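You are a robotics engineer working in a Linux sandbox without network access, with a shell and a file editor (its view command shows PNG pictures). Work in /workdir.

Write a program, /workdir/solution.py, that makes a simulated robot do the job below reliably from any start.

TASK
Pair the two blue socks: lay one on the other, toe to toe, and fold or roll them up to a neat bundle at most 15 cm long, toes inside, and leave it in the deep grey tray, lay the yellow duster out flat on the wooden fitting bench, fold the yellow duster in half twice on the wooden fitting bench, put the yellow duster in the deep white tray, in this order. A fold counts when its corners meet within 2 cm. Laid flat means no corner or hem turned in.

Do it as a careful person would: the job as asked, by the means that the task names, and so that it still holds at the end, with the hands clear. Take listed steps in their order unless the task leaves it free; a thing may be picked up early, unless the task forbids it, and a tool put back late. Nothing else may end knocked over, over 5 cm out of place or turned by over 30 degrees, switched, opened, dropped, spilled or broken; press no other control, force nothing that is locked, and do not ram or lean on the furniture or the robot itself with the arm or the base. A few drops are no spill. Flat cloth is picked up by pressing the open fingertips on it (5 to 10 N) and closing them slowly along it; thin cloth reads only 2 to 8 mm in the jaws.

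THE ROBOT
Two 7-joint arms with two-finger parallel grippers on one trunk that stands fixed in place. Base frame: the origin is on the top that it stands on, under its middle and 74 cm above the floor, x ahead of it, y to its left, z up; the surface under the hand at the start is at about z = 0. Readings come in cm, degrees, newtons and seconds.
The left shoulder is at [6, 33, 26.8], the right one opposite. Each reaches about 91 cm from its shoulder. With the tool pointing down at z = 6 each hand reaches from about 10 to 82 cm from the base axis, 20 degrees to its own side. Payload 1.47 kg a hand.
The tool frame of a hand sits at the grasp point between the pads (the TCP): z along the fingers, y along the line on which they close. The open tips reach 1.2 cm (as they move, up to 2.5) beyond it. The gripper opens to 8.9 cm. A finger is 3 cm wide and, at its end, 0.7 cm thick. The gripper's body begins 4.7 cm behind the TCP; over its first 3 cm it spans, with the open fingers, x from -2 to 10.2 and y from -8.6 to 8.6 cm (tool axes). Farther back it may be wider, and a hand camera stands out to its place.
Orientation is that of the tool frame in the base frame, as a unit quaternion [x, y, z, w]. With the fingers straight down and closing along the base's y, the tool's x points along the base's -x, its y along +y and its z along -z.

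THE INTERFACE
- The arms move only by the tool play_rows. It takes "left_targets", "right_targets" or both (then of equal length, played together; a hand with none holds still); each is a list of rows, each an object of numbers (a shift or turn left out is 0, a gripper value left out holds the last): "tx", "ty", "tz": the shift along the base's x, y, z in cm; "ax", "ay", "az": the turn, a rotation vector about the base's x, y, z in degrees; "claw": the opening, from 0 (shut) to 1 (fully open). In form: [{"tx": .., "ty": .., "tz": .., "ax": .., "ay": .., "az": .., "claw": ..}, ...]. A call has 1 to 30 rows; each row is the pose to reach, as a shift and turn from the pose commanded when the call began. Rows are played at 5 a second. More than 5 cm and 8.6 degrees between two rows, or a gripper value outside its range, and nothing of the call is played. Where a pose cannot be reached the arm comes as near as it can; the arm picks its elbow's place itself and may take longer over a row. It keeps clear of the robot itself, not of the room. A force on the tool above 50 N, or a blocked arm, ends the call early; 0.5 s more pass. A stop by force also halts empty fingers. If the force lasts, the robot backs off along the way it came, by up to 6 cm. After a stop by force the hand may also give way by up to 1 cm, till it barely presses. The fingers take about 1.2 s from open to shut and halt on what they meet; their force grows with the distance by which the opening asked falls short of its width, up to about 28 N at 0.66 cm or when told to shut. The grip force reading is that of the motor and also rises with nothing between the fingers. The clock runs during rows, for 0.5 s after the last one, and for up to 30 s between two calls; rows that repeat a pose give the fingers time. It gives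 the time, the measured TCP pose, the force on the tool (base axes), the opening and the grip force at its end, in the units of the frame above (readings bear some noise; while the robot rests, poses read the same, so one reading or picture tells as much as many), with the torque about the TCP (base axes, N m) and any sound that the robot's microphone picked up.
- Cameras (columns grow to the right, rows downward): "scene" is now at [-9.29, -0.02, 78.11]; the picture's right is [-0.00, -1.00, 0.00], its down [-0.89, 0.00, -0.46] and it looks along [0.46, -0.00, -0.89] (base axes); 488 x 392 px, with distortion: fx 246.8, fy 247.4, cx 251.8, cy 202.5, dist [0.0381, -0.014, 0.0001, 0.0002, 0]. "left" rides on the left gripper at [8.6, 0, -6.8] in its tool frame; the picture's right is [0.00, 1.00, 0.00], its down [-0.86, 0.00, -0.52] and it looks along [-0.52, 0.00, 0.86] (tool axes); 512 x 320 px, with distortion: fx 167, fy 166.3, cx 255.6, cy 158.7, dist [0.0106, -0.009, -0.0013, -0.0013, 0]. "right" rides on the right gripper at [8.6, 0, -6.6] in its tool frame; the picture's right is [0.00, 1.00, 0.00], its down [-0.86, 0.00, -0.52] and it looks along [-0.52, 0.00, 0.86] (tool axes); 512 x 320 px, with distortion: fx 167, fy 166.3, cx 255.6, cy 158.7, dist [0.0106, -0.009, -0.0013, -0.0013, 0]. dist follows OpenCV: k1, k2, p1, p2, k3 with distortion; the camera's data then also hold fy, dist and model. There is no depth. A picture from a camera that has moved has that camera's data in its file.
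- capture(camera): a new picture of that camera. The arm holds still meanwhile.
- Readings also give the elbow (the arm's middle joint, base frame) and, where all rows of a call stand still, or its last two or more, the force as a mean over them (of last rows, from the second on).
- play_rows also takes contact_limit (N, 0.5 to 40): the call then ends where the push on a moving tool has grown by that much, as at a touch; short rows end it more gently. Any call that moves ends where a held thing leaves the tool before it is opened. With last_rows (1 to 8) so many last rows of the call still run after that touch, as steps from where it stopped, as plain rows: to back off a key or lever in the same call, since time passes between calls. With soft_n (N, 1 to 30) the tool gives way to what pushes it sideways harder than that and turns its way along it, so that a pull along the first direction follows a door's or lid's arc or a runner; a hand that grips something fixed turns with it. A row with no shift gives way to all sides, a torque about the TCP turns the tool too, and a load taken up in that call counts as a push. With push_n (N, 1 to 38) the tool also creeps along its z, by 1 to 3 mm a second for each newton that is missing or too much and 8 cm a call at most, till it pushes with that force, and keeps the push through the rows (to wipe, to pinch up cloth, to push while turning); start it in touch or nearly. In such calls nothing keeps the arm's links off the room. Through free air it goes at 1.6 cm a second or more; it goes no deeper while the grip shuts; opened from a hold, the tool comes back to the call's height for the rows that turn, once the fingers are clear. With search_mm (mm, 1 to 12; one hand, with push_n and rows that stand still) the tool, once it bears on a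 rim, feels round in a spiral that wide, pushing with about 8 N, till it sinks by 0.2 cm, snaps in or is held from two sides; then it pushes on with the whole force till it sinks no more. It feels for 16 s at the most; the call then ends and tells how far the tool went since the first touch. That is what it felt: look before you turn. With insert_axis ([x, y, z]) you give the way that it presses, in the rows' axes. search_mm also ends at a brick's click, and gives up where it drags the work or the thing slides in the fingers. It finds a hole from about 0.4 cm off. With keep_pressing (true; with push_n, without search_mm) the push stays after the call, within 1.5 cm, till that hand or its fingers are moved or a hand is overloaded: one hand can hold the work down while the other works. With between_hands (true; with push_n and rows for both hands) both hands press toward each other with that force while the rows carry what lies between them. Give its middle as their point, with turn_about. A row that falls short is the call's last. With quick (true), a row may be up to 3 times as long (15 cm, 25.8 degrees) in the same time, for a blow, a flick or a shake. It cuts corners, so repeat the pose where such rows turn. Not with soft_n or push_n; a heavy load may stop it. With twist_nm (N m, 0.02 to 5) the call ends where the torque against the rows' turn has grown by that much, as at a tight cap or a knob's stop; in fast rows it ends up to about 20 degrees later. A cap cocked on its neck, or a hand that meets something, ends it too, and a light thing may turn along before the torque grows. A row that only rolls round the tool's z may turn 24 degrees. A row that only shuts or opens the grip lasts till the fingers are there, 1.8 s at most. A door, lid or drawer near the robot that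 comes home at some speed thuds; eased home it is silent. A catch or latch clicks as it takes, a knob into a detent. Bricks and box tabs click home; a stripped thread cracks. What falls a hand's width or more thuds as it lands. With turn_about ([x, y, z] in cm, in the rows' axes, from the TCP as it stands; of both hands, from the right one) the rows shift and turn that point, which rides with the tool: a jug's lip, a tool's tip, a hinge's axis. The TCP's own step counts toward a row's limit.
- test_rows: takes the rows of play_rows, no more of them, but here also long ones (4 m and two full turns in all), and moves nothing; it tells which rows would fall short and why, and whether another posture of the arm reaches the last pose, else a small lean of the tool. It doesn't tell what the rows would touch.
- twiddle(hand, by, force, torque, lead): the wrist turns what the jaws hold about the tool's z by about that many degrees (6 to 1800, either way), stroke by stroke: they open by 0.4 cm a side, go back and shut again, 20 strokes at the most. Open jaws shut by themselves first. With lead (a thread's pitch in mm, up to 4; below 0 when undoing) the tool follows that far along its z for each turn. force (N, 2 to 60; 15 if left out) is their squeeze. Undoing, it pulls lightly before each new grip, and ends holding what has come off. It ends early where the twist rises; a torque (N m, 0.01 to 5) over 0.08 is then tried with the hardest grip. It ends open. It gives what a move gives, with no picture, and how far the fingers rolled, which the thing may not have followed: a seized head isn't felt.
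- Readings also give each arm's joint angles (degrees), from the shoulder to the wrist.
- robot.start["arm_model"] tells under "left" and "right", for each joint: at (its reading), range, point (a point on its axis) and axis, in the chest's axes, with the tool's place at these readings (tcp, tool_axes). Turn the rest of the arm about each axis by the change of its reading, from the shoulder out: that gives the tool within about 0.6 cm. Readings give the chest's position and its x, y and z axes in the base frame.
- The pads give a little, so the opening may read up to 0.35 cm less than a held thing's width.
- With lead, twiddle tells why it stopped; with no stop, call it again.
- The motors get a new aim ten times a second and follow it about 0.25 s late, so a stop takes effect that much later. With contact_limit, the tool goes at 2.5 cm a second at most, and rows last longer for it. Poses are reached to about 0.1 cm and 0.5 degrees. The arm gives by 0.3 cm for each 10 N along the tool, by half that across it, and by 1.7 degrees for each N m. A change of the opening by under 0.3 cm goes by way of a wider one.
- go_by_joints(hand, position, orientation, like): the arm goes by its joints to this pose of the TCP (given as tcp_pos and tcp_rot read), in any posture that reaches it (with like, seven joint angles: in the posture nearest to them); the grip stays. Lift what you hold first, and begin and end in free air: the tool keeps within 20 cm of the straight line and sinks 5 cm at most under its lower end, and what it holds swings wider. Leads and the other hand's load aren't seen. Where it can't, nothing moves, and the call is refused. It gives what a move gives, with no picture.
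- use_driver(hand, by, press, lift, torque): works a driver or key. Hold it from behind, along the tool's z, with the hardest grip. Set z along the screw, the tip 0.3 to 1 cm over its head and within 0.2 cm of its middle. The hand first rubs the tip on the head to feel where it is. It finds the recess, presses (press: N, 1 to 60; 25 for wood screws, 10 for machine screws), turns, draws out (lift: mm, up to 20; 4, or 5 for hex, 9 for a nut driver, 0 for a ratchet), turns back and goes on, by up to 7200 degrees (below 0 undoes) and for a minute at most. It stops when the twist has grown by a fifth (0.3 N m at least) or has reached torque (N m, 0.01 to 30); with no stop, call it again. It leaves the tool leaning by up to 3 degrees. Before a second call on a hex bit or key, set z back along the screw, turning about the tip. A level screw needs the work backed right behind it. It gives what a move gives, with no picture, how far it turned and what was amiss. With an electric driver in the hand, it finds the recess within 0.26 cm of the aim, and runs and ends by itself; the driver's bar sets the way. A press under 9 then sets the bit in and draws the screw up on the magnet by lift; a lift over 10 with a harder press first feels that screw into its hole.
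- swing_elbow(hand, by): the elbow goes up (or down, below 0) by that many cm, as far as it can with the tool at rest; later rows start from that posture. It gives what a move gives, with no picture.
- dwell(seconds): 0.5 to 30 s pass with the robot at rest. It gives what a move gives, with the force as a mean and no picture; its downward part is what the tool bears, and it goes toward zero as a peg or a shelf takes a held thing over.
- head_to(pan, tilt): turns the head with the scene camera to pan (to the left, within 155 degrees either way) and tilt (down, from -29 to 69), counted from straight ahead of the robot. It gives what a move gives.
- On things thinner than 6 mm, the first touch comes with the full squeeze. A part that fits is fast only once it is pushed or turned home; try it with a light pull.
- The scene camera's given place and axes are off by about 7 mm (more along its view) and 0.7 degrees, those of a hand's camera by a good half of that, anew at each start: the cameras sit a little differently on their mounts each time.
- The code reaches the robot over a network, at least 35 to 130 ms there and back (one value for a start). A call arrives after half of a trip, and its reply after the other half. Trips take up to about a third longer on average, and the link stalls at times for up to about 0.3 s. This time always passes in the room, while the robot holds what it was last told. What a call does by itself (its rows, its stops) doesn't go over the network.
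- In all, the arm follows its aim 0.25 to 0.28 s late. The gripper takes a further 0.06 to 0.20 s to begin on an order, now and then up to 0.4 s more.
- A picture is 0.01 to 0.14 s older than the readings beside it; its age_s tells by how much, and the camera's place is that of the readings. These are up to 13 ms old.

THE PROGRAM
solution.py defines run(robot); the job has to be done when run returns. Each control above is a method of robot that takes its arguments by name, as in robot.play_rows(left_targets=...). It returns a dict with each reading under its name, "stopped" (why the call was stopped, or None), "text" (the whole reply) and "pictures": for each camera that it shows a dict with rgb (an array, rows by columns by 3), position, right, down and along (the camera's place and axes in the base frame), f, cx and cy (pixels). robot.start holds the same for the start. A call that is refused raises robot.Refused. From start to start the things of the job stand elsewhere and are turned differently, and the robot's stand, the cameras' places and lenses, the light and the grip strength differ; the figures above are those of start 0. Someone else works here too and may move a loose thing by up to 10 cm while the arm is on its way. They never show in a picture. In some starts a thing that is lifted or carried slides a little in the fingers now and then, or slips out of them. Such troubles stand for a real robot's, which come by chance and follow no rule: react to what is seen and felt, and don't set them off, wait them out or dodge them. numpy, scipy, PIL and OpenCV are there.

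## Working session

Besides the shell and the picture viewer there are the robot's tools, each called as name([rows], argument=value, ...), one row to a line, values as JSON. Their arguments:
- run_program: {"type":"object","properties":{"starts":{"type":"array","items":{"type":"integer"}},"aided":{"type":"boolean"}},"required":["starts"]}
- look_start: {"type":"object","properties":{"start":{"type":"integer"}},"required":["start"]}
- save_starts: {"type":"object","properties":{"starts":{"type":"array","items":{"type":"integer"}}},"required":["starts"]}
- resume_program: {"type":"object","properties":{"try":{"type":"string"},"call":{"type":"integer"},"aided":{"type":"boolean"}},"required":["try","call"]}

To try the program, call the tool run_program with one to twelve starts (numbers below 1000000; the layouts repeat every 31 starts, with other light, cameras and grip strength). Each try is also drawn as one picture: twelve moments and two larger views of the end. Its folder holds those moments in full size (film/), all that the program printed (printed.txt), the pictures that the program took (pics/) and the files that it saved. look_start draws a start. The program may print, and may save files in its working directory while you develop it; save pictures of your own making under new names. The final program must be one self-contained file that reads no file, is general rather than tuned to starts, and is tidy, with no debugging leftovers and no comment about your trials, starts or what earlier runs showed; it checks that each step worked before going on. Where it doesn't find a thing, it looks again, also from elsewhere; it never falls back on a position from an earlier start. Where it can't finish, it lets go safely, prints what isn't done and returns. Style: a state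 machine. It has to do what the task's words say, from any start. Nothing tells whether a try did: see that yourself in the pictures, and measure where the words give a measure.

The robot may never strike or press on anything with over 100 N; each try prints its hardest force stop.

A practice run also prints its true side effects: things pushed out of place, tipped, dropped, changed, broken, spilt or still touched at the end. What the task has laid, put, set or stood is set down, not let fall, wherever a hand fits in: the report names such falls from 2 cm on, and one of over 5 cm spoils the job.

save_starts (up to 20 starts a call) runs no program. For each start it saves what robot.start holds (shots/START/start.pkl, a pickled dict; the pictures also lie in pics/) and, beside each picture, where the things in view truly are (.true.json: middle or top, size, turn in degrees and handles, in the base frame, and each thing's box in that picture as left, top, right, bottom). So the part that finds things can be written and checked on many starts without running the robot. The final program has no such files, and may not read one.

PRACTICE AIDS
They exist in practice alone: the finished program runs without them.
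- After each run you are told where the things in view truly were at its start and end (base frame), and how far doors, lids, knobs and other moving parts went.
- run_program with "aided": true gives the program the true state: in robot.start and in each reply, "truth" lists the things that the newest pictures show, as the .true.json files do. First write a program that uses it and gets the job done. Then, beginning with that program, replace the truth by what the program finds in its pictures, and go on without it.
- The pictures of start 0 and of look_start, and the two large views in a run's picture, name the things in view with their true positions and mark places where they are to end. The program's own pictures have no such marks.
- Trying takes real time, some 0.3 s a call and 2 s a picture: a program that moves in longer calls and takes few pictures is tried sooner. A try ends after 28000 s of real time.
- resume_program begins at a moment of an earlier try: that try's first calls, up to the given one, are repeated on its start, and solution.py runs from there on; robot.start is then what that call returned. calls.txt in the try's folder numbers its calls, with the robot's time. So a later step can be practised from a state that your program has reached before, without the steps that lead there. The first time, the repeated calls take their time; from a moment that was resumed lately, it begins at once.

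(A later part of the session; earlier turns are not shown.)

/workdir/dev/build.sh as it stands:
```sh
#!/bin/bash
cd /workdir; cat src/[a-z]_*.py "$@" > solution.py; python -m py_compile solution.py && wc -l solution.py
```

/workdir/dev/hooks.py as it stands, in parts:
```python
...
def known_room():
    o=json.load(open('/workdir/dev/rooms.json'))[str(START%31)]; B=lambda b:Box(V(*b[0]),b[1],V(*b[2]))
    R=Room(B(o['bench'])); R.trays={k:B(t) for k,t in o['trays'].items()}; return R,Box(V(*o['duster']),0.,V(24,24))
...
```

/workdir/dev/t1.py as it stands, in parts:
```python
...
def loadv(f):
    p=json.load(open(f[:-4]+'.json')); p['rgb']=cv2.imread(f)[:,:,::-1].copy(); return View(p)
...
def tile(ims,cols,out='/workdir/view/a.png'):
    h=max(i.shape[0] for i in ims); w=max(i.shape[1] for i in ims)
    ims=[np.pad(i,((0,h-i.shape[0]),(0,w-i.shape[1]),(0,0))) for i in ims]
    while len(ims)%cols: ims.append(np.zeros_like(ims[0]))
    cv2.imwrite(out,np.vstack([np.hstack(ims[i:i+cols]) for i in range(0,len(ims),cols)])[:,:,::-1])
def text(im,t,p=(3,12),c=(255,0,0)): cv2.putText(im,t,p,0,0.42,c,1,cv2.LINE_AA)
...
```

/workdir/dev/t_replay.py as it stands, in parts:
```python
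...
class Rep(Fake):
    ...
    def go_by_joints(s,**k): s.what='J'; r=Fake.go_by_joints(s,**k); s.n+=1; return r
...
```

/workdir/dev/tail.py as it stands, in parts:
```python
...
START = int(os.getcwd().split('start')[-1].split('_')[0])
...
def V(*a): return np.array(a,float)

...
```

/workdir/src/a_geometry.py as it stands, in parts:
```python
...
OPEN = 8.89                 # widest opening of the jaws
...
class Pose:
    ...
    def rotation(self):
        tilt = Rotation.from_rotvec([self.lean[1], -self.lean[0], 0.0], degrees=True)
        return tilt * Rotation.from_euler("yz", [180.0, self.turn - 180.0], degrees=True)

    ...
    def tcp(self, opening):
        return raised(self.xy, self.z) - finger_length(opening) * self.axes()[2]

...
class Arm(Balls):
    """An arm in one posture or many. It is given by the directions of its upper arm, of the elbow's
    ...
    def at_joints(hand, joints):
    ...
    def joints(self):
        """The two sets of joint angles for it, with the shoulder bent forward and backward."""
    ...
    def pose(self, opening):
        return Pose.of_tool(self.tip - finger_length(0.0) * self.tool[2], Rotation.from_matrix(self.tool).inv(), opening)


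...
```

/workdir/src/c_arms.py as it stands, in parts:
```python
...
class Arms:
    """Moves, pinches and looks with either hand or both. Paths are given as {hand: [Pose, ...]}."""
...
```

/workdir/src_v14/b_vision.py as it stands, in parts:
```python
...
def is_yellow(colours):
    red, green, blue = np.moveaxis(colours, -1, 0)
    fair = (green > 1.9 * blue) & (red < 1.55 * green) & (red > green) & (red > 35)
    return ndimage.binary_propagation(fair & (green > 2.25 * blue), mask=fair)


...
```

View /workdir/view/a.png

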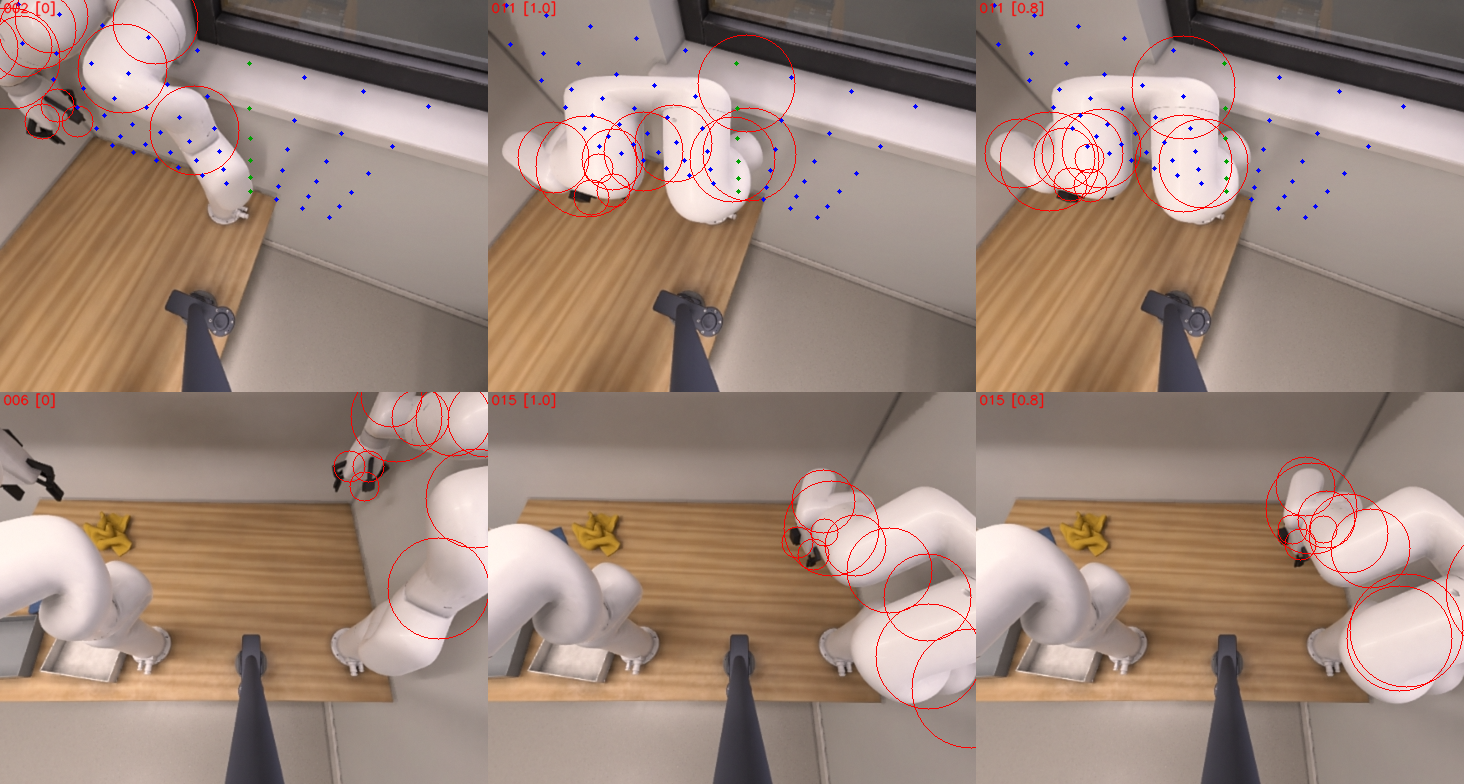

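```bash
cd /workdir; cat dev/hooks.py | head -70; cat dev/lab.py | head -60; cat dev/tail.py | head -60; cat dev/e26.py
```

```text
import traceback, json
LAST=['']; FORCE=[None]; PEEK=[True]
STAGE={'stack_socks':1,'fold_toes':2,'fold_heels':3,'stow_socks':4,'fold_in_half':1,'fold_in_quarter':2,'stow_duster':3}
def hook(name):
    f=getattr(Job,name)
    def g(J):
        if name.startswith('inspect'): note(f'{name}{STAGE.get(LAST[0],0) if (name[8:]=="socks")==("sock" in LAST[0] or LAST[0] in("fold_toes","fold_heels")) else 0}')
        else: note(name); LAST[0]=name
        t=time.process_time()
        try: nxt=f(J)
        except Exception as e:
            log('SETBACK',e)
            if not isinstance(e,Setback): log(traceback.format_exc())
            raise
        log('CPU %.1f'%(time.process_time()-t))
        if name=='survey' and 'truth' in J.arms.robot.start:
            R=known_room()[0]; log('ROOM',J.room.wall_offsets-R.wall_offsets,[(k,round(float(norm(t.centre-R.trays[k].centre)),1)) for k,t in J.room.trays.items() if k in R.trays])
        if name=='inspect_duster' and J.spread and nxt==J.spread_duster: log('SPREAD',J.spread.centre,heading(J.spread.ahead),J.spread.height)
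        if name.startswith('inspect') and FORCE[0]: nxt=FORCE[0](J,nxt)
        return nxt
    g.__name__=name; setattr(Job,name,g)
for _n in [*ATTEMPTS,'inspect_socks','inspect_duster']: hook(_n)
_find=Job.find
def find(J,name):
    S=_find(J,name)
    if name=='duster' and J.folds: log('AX',(S[0].box.centre.round(1).tolist(),round(float(S[0].box.angle),1),round(float(heading(J.folds[-1])),1),round(float(heading(J.folds[0])),1),*J.halving.half.size.round(1).tolist()))
    log('SEEN',[(round(s.area),s.box.size.round(1).tolist(),round(float(norm(s.outline[::3,None]-s.outline[::3]).max()),1)) for s in S]); return S
Job.find=find
_ft=Job.find_tray
def find_tray(J,name):
    old=NOTE[0]; NOTE[0]='tray'
    try: t=_ft(J,name)
    finally: NOTE[0]=old
    log('TRAY',name,t.centre.round(1),t.angle); return t
Job.find_tray=find_tray
_scoop,_open=Arms.scoop,Arms.open_from
def peek(): return PEEK[0] and any(k in NOTE[0] for k in('stow_duster','quarter','test'))
def scoop(A,grips,*a):
    _scoop(A,grips,*a); log('HELD',*[A.width(h) for h in grips])
    if peek(): A.picture(next(iter(grips)))
def open_from(A,hand,*a):
    if peek(): A.picture(hand)
    _open(A,hand,*a)
    if peek(): A.picture(hand)
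Arms.scoop,Arms.open_from=scoop,open_from
def setvar(v):
    log('VAR',v)
    for k,x in v.items():
        if isinstance(x,dict) and not isinstance(globals().get(k),dict): globals()[k].__dict__.update(x)
        else: globals()[k]=x
def known_room():
    o=json.load(open('/workdir/dev/rooms.json'))[str(START%31)]; B=lambda b:Box(V(*b[0]),b[1],V(*b[2]))
    R=Room(B(o['bench'])); R.trays={k:B(t) for k,t in o['trays'].items()}; return R,Box(V(*o['duster']),0.,V(24,24))
def true_corners(r): return V(*[t for t in r.truth if 'duster' in t['name']][0]['own_corners'])
def look(J,tag='look'):
    note(tag); J.shapes=J.find('duster'); return J.shapes[0]
def frame(J):
    sh=J.shapes[0]; v,u=(unit(wrap(sh.box.angle,heading(f),90.)) for f in J.folds); J.folds=[v,u]; return u,v
def report(J,r,tag,fresh=True):
    if fresh: look(J)
    u,v=frame(J); c=true_corners(r)
    if not hasattr(J,'order'):
        i=c[:,2].argmin(); s=1 if c[(i+1)%4,2]<c[i-1,2] else -1; J.order=[(i+s*k)%4 for k in range(4)]
    c=c[J.order]; e=c[1:,:2]-c[0,:2]; f=lambda a:','.join('%.1f'%x for x in a); top=[t for t in r.truth if 'duster' in t['name']][0]['top_z']
    m=norm(c[:,None,:2]-c[:,:2]).max()
    log('R',tag,'m%.1f'%m,'u',f(e@u),'v',f(e@v),'z',f(c[:,2]),'top',top,'size',f(J.shapes[0].extent(u)),'area',round(J.shapes[0].area)); return m
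def one_hand(J,xy,turns,opening,leans=(np.zeros(2),),z=0.):
    opts=[]
    for h,t,l in product(HANDS,turns,leans):
        g=unwound(h,Pose(xy,z,t,l)); opts.append((min(J.room.margin(h,g,alone=True),1)+3*min(J.room.off_rims(g,opening),0.2)-norm(l)/100-abs(g.roll(h))/500-norm(J.arms.pose(h).xy-xy)/200-abs(J.arms.pose(h).turn-g.turn)/600,h,g))
    return best(opts)[1:]
def mid(J,r,way,off=(0,0),jaws=8.8,press=0.6,back=0.3,shut=0.,pace=0.9,wide=None,pics=True):
    A=J.arms; u,v=frame(J); sh=J.shapes[0]; d=direction(u*way[0]+v*way[1]); note('mid')
    h,g=one_hand(J,sh.box.centre+u*off[0]+v*off[1],[heading(d)+90,heading(d)-90],jaws); A.travel({h:g},{h:jaws}); z=A.touch({h:g},2.6)[h]; p=replace(g,z=max(z-press,0.03))
    ws=[jaws,*np.linspace(jaws,shut,2+int(jaws/pace)),shut,shut]; A.run_jaws({h:[p]*len(ws)},ws); F=A.force(h)[2]; w=A.width(h); A.picture(h)
    A.glide({h:[p.shifted(up=2),p.shifted(up=12)]},1.5); A.picture(h); c=true_corners(r); w2=A.width(h)
    A.glide({h:[p.shifted(d*3,12),p.shifted(up=12)]},3.)
    z2=A.touch({h:g},3.5)[h]; A.picture(h); A.set_jaws({h:replace(g,z=z2-back)},wide or jaws); A.picture(h); A.glide({h:[replace(g,z=4.),replace(g,z=11.)]},2.)
    log('MID z%.2f F%.0f w%.2f>%.2f z2 %.2f hang'%(z,F,w,w2,z2),c[J.order,2]); return report(J,r,f'mid{way}{off} j{jaws} p{press} b{back}')


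# ---- development aids ----
import os, time
np.set_printoptions(precision=2, suppress=True, linewidth=200)
START = int(os.getcwd().split('start')[-1].split('_')[0])
def log(*a):
    with open('log.txt','a') as f: print(*a,file=f)
class Spy:
    def __init__(s, robot):
        s.r=robot; s.start=robot.start; s.Refused=robot.Refused; s.n=0; s.truth=robot.start.get('truth'); s.t=0
    def __getattr__(s,name):
        def call(**k):
            t=time.time(); r=getattr(s.r,name)(**k); s.n+=1; s.t=r.get('time_s',s.t)
            hs=[h for h in HANDS if h+'_targets' in k or k.get('hand')==h]
            n=max([len(k.get(h+'_targets',[])) for h in HANDS])
            log(f"[{s.n}] {name} {n or ''} r{time.time()-t:.0f} t{r.get('time_s','')} {(r.get('stopped') or '')[:90]} {' '.join(r.get('pictures',{}))}", *[f"{h[0]} {r.get(h+'_tcp_pos')} F{r.get(h+'_ft_force')} w{r.get(h+'_gripper_width')} g{r.get(h+'_gripper_force')} E{np.round(r.get(h+'_elbow',0)).astype(int).tolist()} J{np.round(r.get(h+'_joint angles',0)).astype(int).tolist()} M{r.get(h+'_wrist_torque')}".replace(', ',',') for h in hs])
            if name=='go_by_joints': log('     like',np.round(k['like']).astype(int).tolist())
            s.live=r.get('truth')
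            if name=='capture' and isinstance(r.get('truth'),list):
                s.truth=r['truth']
                for t in r['truth']:
                    if 'own_corners' in t and t['name'][:4] in WATCH: log('     T',t['name'][:4],t['own_corners'],'top',t['top_z'],'open',t['lies_open'])
            return r
        return call
WATCH=['blue','yell']
_pic=Arms.picture
def _picture(self,camera):
    v=_pic(self,camera); v.tag=f'{self.robot.n:03d}'
    import pickle; os.makedirs('views',exist_ok=True)
    pickle.dump(dict(v.__dict__,rgb=np.clip(v.rgb+0.5,0,255).astype(np.uint8),blocked=np.packbits(v.blocked)),open(f'views/{v.tag}_{camera}_{NOTE[0]}.pkl','wb')); return v
Arms.picture=_picture
NOTE=['']
def note(t): NOTE[0]=t; log('==',t)
real_run=globals().get('run')
def run(robot):
    import traceback
    r=Spy(robot); log('start',START,time.ctime())
    try: main(r)
    except Exception as e: log(traceback.format_exc()); print('EXC',repr(e)[:100])
    log('end',time.ctime())
def V(*a): return np.array(a,float)

def true_room(T):
    b=[t for t in T if 'bench' in t['name']][0]; R=Room(Box(V(*b['top'][:2]),b['yaw'],V(134,78)))
    for t in T:
        if 'tray' in t['name']: R.trays[t['name'].split()[1]]=Box(V(*t.get('centre',t.get('top'))[:2]),t['yaw'],V(21,20))
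    return R
CAP=560; PEEK[0]=False
def set_order(J,c):
    u=J.folds[1]; s=(c[:,:2]-c[:,:2].mean(0))@u>0; to,fr=[sorted([i for i in range(4) if s[i]==k],key=lambda i:c[i,2]) for k in(True,False)]
    J.order=[to[0],to[1],fr[1],fr[0]]
def main(r):
    Q=eval(open('/workdir/dev/plan.txt').read()).get(START,{}); setvar(Q); C1=[None]
    def survey(J):
        R,b=known_room(); J.room=J.arms.room=R; J.places['duster']=b; J.arms.travel({})
        if len(R.trays)<2: J.find_trays()
        J.find_tray=lambda n:R.trays[n]
        return J.inspect_duster
    if Q.get('DUSTER'): Job.survey=survey
    def accept(J,shape): log('R WOULD RESTART',shape.box.size,round(shape.area)); return shape.area<2.6*J.halving.half.size.prod()/2**len(J.folds)
    if not Q.get('RESTART'): Job.accept=accept
    def force(J,nxt):
        if nxt==J.fold_in_quarter: C1[0]=true_corners(r)
        if len(J.folds)==2 and LAST[0] in('fold_in_quarter','stow_duster'):
            keep=J.folds
            if LAST[0]=='fold_in_quarter': set_order(J,C1[0])
            report(J,r,LAST[0][:4]+' '+('S' if 2*J.halving.half.size[1]>J.halving.half.size[0] else 'L'),False); J.folds=keep
        return None if r.t>CAP else nxt
    FORCE[0]=force; real_run(r)
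```

```bash
cd /workdir; cat > dev/e27.py <<'EOF'
def main(r):
    A=Arms(r); R=A.room=known_room()[0]; q0=A.joints('right'); q1=V(165,39,-135,159,31,56,53)
    def go(q):
        p=Arm.at_joints('right',q).pose(OPEN); o=r.go_by_joints(hand='right',position=p.tcp(OPEN).tolist(),orientation=p.rotation().as_quat().tolist(),like=q.tolist())
        print(q.round(),o['right_joint angles'],o['stopped'],o['time_s']); return o
    if START==1005: print(go(q1)['text'][:500])
    else:
        for t in(0.1,0.2,0.4): go(q0+(q1-q0)*t)
EOF
dev/build.sh dev/tail.py dev/hooks.py dev/e27.py
```

```text
2246 solution.py
```

run_program(starts=[1005,44], aided=true)

```text
start 1005: the program ran to its end; ended at 4 s after 1 calls; force stops 0; side effects: pressed on wallx- with the arm or base; picture: runs/049_start1005/film.png
truly, at the start (base frame, cm): deep grey tray top [5.0, 79.0, 0.4], turned -86.0 degrees; blue sock middle [35.0, 83.6, 0.3], its own corners (two of the hem, then the upper outer ends) [[16.9, 88.0, 0.6], [34.4, 75.2, 0.2], [54.4, 85.1, 0.3], [50.7, 91.7, 0.6]], the middle of its top edge [32.2, 84.8, 0.2], 100% lying open; blue sock middle [35.0, 71.9, 0.3], its own corners (two of the hem, then the upper outer ends) [[16.9, 76.3, 0.6], [34.4, 63.5, 0.2], [54.4, 73.4, 0.3], [50.7, 80.0, 0.6]], the middle of its top edge [32.2, 73.1, 0.2], 100% lying open; yellow duster middle [51.2, 57.4, 1.9], its own corners [[60.4, 63.7, 1.5], [59.7, 53.0, 0.3], [40.4, 51.5, 0.5], [55.3, 67.5, 1.5]], 30% lying open; wooden fitting bench top [29.5, 24.5, 0.0], turned -90.0 degrees; deep white tray top [6.0, 50.8, 0.4], turned -98.0 degrees
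truly, at the end (base frame, cm): deep grey tray top [5.0, 79.0, 0.4], turned -86.0 degrees; blue sock middle [35.0, 83.6, 0.3], its own corners (two of the hem, then the upper outer ends) [[16.9, 88.0, 0.6], [34.4, 75.2, 0.2], [54.4, 85.1, 0.3], [50.7, 91.7, 0.6]], the middle of its top edge [32.2, 84.8, 0.2], 100% lying open; blue sock middle [35.0, 71.9, 0.3], its own corners (two of the hem, then the upper outer ends) [[16.9, 76.3, 0.6], [34.4, 63.5, 0.2], [54.4, 73.4, 0.3], [50.7, 80.0, 0.6]], the middle of its top edge [32.2, 73.1, 0.2], 100% lying open; yellow duster middle [51.2, 57.4, 1.9], its own corners [[60.4, 63.7, 1.5], [59.7, 53.0, 0.3], [40.4, 51.5, 0.5], [55.3, 67.5, 1.5]], 30% lying open; wooden fitting bench top [29.5, 24.5, 0.0], turned -90.0 degrees
[ 165.   39. -135.  159.   31.   56.   53.] [137.3, 35.0, -115.0, 149.2, 30.1, 58.8, 76.0] stopped (right hand): the arm was blocked (upper arm on something outside); the commanded pose is now the measured one 3.9
time_s: 3.9
left_tcp_pos: [36.54, 52.93, 34.47]
left_tcp_rot: [0.0, 1.0, 0.0, 0.0]
left_ft_force: [-0.4, 0.6, -0.4]
left_wrist_torque: [-0.01, 0.04, 0.0]
left_gripper_width: 8.86
left_gripper_force: 0.1
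left_joint angles: [-61.4, -24.1, 22.2, 119.3, 8.9, 83.3, 138.0]
left_elbow: [4.55, 25.6, 55.39]
right_tcp_pos: [35.39, -22.55, 12.1]
right_tcp_rot: [0.77, -0.633, 0.009, 0.078]
right_ft_force: [0.2, -0.5, -0.8]
right_wrist_torque: [-0.04, 0.13, -0.04]
right_gripper_width: 8.87
right_gripper_forc

start 44: the program ran to its end; ended at 3 s after 3 calls; force stops 0; side effects: none; picture: runs/049_start44/film.png
truly, at the start (base frame, cm): deep grey tray top [5.0, 79.0, 0.4], turned -86.0 degrees; blue sock middle [35.0, 83.6, 0.3], its own corners (two of the hem, then the upper outer ends) [[16.9, 88.0, 0.6], [34.4, 75.2, 0.2], [54.4, 85.1, 0.3], [50.7, 91.7, 0.6]], the middle of its top edge [32.2, 84.8, 0.2], 100% lying open; blue sock middle [35.0, 71.9, 0.3], its own corners (two of the hem, then the upper outer ends) [[16.9, 76.3, 0.6], [34.4, 63.5, 0.2], [54.4, 73.4, 0.3], [50.7, 80.0, 0.6]], the middle of its top edge [32.2, 73.1, 0.2], 100% lying open; yellow duster middle [51.2, 57.4, 1.9], its own corners [[60.4, 63.7, 1.5], [59.7, 53.0, 0.3], [40.4, 51.5, 0.5], [55.3, 67.5, 1.5]], 30% lying open; wooden fitting bench top [29.5, 24.5, 0.0], turned -90.0 degrees; deep white tray top [6.0, 50.8, 0.4], turned -98.0 degrees; deep white tray middle [6.0, 50.8, 2.3], turned -98.0 degrees
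truly, at the end (base frame, cm): deep grey tray top [5.0, 79.0, 0.4], turned -86.0 degrees; blue sock middle [35.0, 83.6, 0.3], its own corners (two of the hem, then the upper outer ends) [[16.9, 88.0, 0.6], [34.4, 75.2, 0.2], [54.4, 85.1, 0.3], [50.7, 91.7, 0.6]], the middle of its top edge [32.2, 84.8, 0.2], 100% lying open; blue sock middle [35.0, 71.9, 0.3], its own corners (two of the hem, then the upper outer ends) [[16.9, 76.3, 0.6], [34.4, 63.5, 0.2], [54.4, 73.4, 0.3], [50.7, 80.0, 0.6]], the middle of its top edge [32.2, 73.1, 0.2], 100% lying open; yellow duster middle [51.2, 57.4, 1.9], its own corners [[60.4, 63.7, 1.5], [59.7, 53.0, 0.3], [40.4, 51.5, 0.5], [55.3, 67.5, 1.5]], 30% lying open; wooden fitting bench top [29.5, 24.5, 0.0], turned -90.0 degrees; deep white tray top [6.0, 50.8, 0.4], turned -98.0 degrees; deep white tray middle [6.0, 50.8, 2.3], turned -98.0 degrees
[ 64.  11. -63. 118.   9.  62. 163.] [62.6, 10.0, -61.1, 118.4, 8.3, 61.3, 163.5] None 1.0
[ 75.  14. -71. 123.  12.  61. 151.] [74.1, 12.9, -69.5, 123.0, 10.6, 60.5, 151.4] None 2.0
[ 98.  20. -87. 132.  16.  60. 126.] [97.8, 21.1, -87.1, 131.9, 17.7, 59.7, 125.1] None 3.2
```

```bash
cd /workdir; grep -h "VAR" runs/0[23]*_start*/log.txt runs/04*_start*/log.txt | grep -o "'QUARTERED': {[^}]*}" | sort | uniq -c | sort -rn | head -30; for v in src_v*; do grep -h "^QUARTERED" $v/d_plans.py; done | uniq; grep -n "def by_finger" -A10 src/*.py; grep -n "def in_range" -A4 src/a_geometry.py; grep -n "in_range" src/*.py | cut -c1-170; grep -n "def gripper" -A14 src/a_geometry.py; sed -n '/^def plan_halving/,/^def plan_flap/p' src/d_plans.py | head -75
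```

```text
      4 'QUARTERED': {'jaws': 6.0}
      4 'QUARTERED': {'jaws': 5.0}
      4 'QUARTERED': {'jaws': 4.0}
      4 'QUARTERED': {'bite': 5.5, 'aside': 0}
      3 'QUARTERED': {'bite': 6.5, 'aside': 2}
      3 'QUARTERED': {'bite': 4.5, 'aside': 0}
      2 'QUARTERED': {'bite': 6.5, 'aside': 0}
      2 'QUARTERED': {'bite': 5.5, 'aside': 2}
      2 'QUARTERED': {'bite': 5, 'overhang': 1.5}
QUARTERED = Flap(bite=5.5, top=3.6, press=0.4, thickness=1.4, height=2.4, jaws=5.0, sink=0.2, overhang=1.5)
QUARTERED = Flap(bite=5.5, top=3.6, press=0.4, thickness=1.4, height=2.4, jaws=5.0, sink=0.2, overhang=1.5, limp=True)
QUARTERED = Flap(bite=7.0, top=3.6, press=0.4, thickness=1.4, height=2.4, jaws=6.0, sink=0.2, overhang=0.9, askew=45.0)
QUARTERED = Flap(bite=5.5, top=3.0, press=0.4, thickness=2.0, height=1.8)
QUARTERED = Flap(bite=5.0, top=4.0, press=0.4, thickness=1.4, height=1.8, overhang=1.5, sink=0.2)
src/a_geometry.py:542:def by_finger(xy, z, side, turn, tilt, opening):
src/a_geometry.py-543-    """The pose that has the finger on one side at a place, and higher than the other by a tilt."""
src/a_geometry.py-544-    cos, sin = unit(tilt)
src/a_geometry.py-545-    return Pose(xy - side * cos * opening / 2, z - sin * opening / 2, turn, side * tilt)
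317:def in_range(joints):
318-    """By how many degrees postures are within the joints' ranges."""
319-    return np.minimum(joints - JOINT_RANGE[0], JOINT_RANGE[1] - joints).min(axis=-1)
320-
321-
src/a_geometry.py:317:def in_range(joints):
src/a_geometry.py:477:        usable = in_range(sets) >= min(in_range(sets).max(), 4.0)
src/a_geometry.py:497:        return sets[(self.clearance(arm) > 0.5) & (in_range(sets) > 4.0)]
160:    def gripper(self, opening):
161-        """Points on the outside of the fingers and on the lower edges of the gripper's body."""
162-        back = np.arange(0.0, 7.1, 0.7)
163-        out = np.minimum(opening / 2 + FINGER_END + 0.53 * back, 8.6)
164-        points = [(x, side * y, -b) for x in (-1.5, 1.5) for side in (-1, 1) for y, b in zip(out, back)]
165-        points += [(x, y, -4.7 - finger_length(opening)) for x in np.linspace(-2.0, 10.2, 6) for y in (-3.5, 0.0, 3.5)]
166-        return raised(self.xy, self.z)[..., None, :] + np.array(points) @ np.stack(np.broadcast_arrays(*self.axes()), -2)
167-
168-    def tcp(self, opening):
169-        return raised(self.xy, self.z) - finger_length(opening) * self.axes()[2]
170-
171-    def toward(self, other, share):
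172-        return Pose(self.xy + (other.xy - self.xy) * share, self.z + (other.z - self.z) * share,
173-                    self.turn + (other.turn - self.turn) * share, self.lean + (other.lean - self.lean) * share)
174-
def plan_halving(room, corners):
    """The best way to make the first fold, with its score, which includes the second fold and the way to the tray."""
    plans, scores = [], tray_scores(room, room.trays["white"], QUARTERED, np.full(2, SIDE * 2 / 3))
    scores = {way: score - max(scores.values()) for way, score in scores.items()}
    for i, order in product(range(4), (1, -1)):
        sources = dict(zip(HANDS, (corners[i], corners[(i + 1) % 4])[::order]))
        targets = dict(zip(HANDS, (corners[i - 1], corners[(i + 2) % 4])[::order]))
        hem, way = sources["left"] - sources["right"], sum(targets[hand] - sources[hand] for hand in HANDS) / 2
        over, inside = direction(way), {hand: -SIGN[hand] * direction(hem) * SIDE_IN for hand in HANDS}
        if direction(hem)[1] < 0.2:
            continue
        half = Box(sum(targets.values()) / 2 - way / 4, heading(hem), np.array([norm(hem), norm(way) / 2]))
        onward, second = best((plan_flap(room, HALVED, half.centre - along / 2, direction(along), half.centre + along / 2)[0]
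                               + plan_stow(room, QUARTERED, half.centre + along / 2 + way / 4, -direction(along + way), scores)[0] / 2,
                               direction(along)) for along in (hem, -hem))
        short = FLAT.short - SPRING_BACK * (norm(hem) > norm(way))
        goals = {hand: targets[hand] + inside[hand] - over * (short + TWIST * np.sign(inside[hand] @ second)) + second * SKEW for hand in HANDS}
        for sides in product((-90, 90), repeat=2):
            grips = {hand: FLAT.grip(hand, sources[hand] + inside[hand], over, side) for hand, side in zip(HANDS, sides)}
            paths = {hand: fold_path(grips[hand], goals[hand], FLAT.height) for hand in HANDS}
            rims = min(room.off_rims(grip, FLAT.opening) for grip in grips.values())
            score = pair_score(room, [grips] + [{hand: paths[hand][k] for hand in HANDS} for k in (2, -1)])
            plans.append((score + onward + 10 * min(rims - RIM_ROOM, 0.0), Halving(over, second, grips, goals, targets, half)))
    return best(plans)


def plan_flap(room, flap, edge, inward, place):
```

```bash
cd /workdir; python - <<'EOF'
exec(open('/workdir/dev/t1.py').read())
ims=[]
for s,n0 in((1000,278),(1004,272),(1010,229),(1007,209),(1001,197),(1011,199)):
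    fs=[f for f in sorted(glob.glob(f'/workdir/runs/047_start{s}/pics/*_[lr]*.png')) if int(f.split('/')[-1][:3])>=n0]
    for f in fs[:3]:
        v=loadv(f); 
        if f==fs[0] or v.position[2]<28:
            im=cv2.imread(f)[:,:,::-1].copy(); m=is_yellow(im.astype(np.float32)); m=ndimage.binary_opening(m,iterations=2); y,x=np.nonzero(m); h=int(max(np.ptp(y),np.ptp(x))/2+10); cy,cx=(y.min()+y.max())//2,(x.min()+x.max())//2
            im=np.pad(im,((300,300),(300,300),(0,0)))[300+cy-h:300+cy+h,300+cx-h:300+cx+h]; im=cv2.resize(im,(370,370),interpolation=cv2.INTER_CUBIC); text(im,f'{s} {f[-13:]}'); ims.append(im)
tile(ims,4)
EOF
```

```text
(no output)
```

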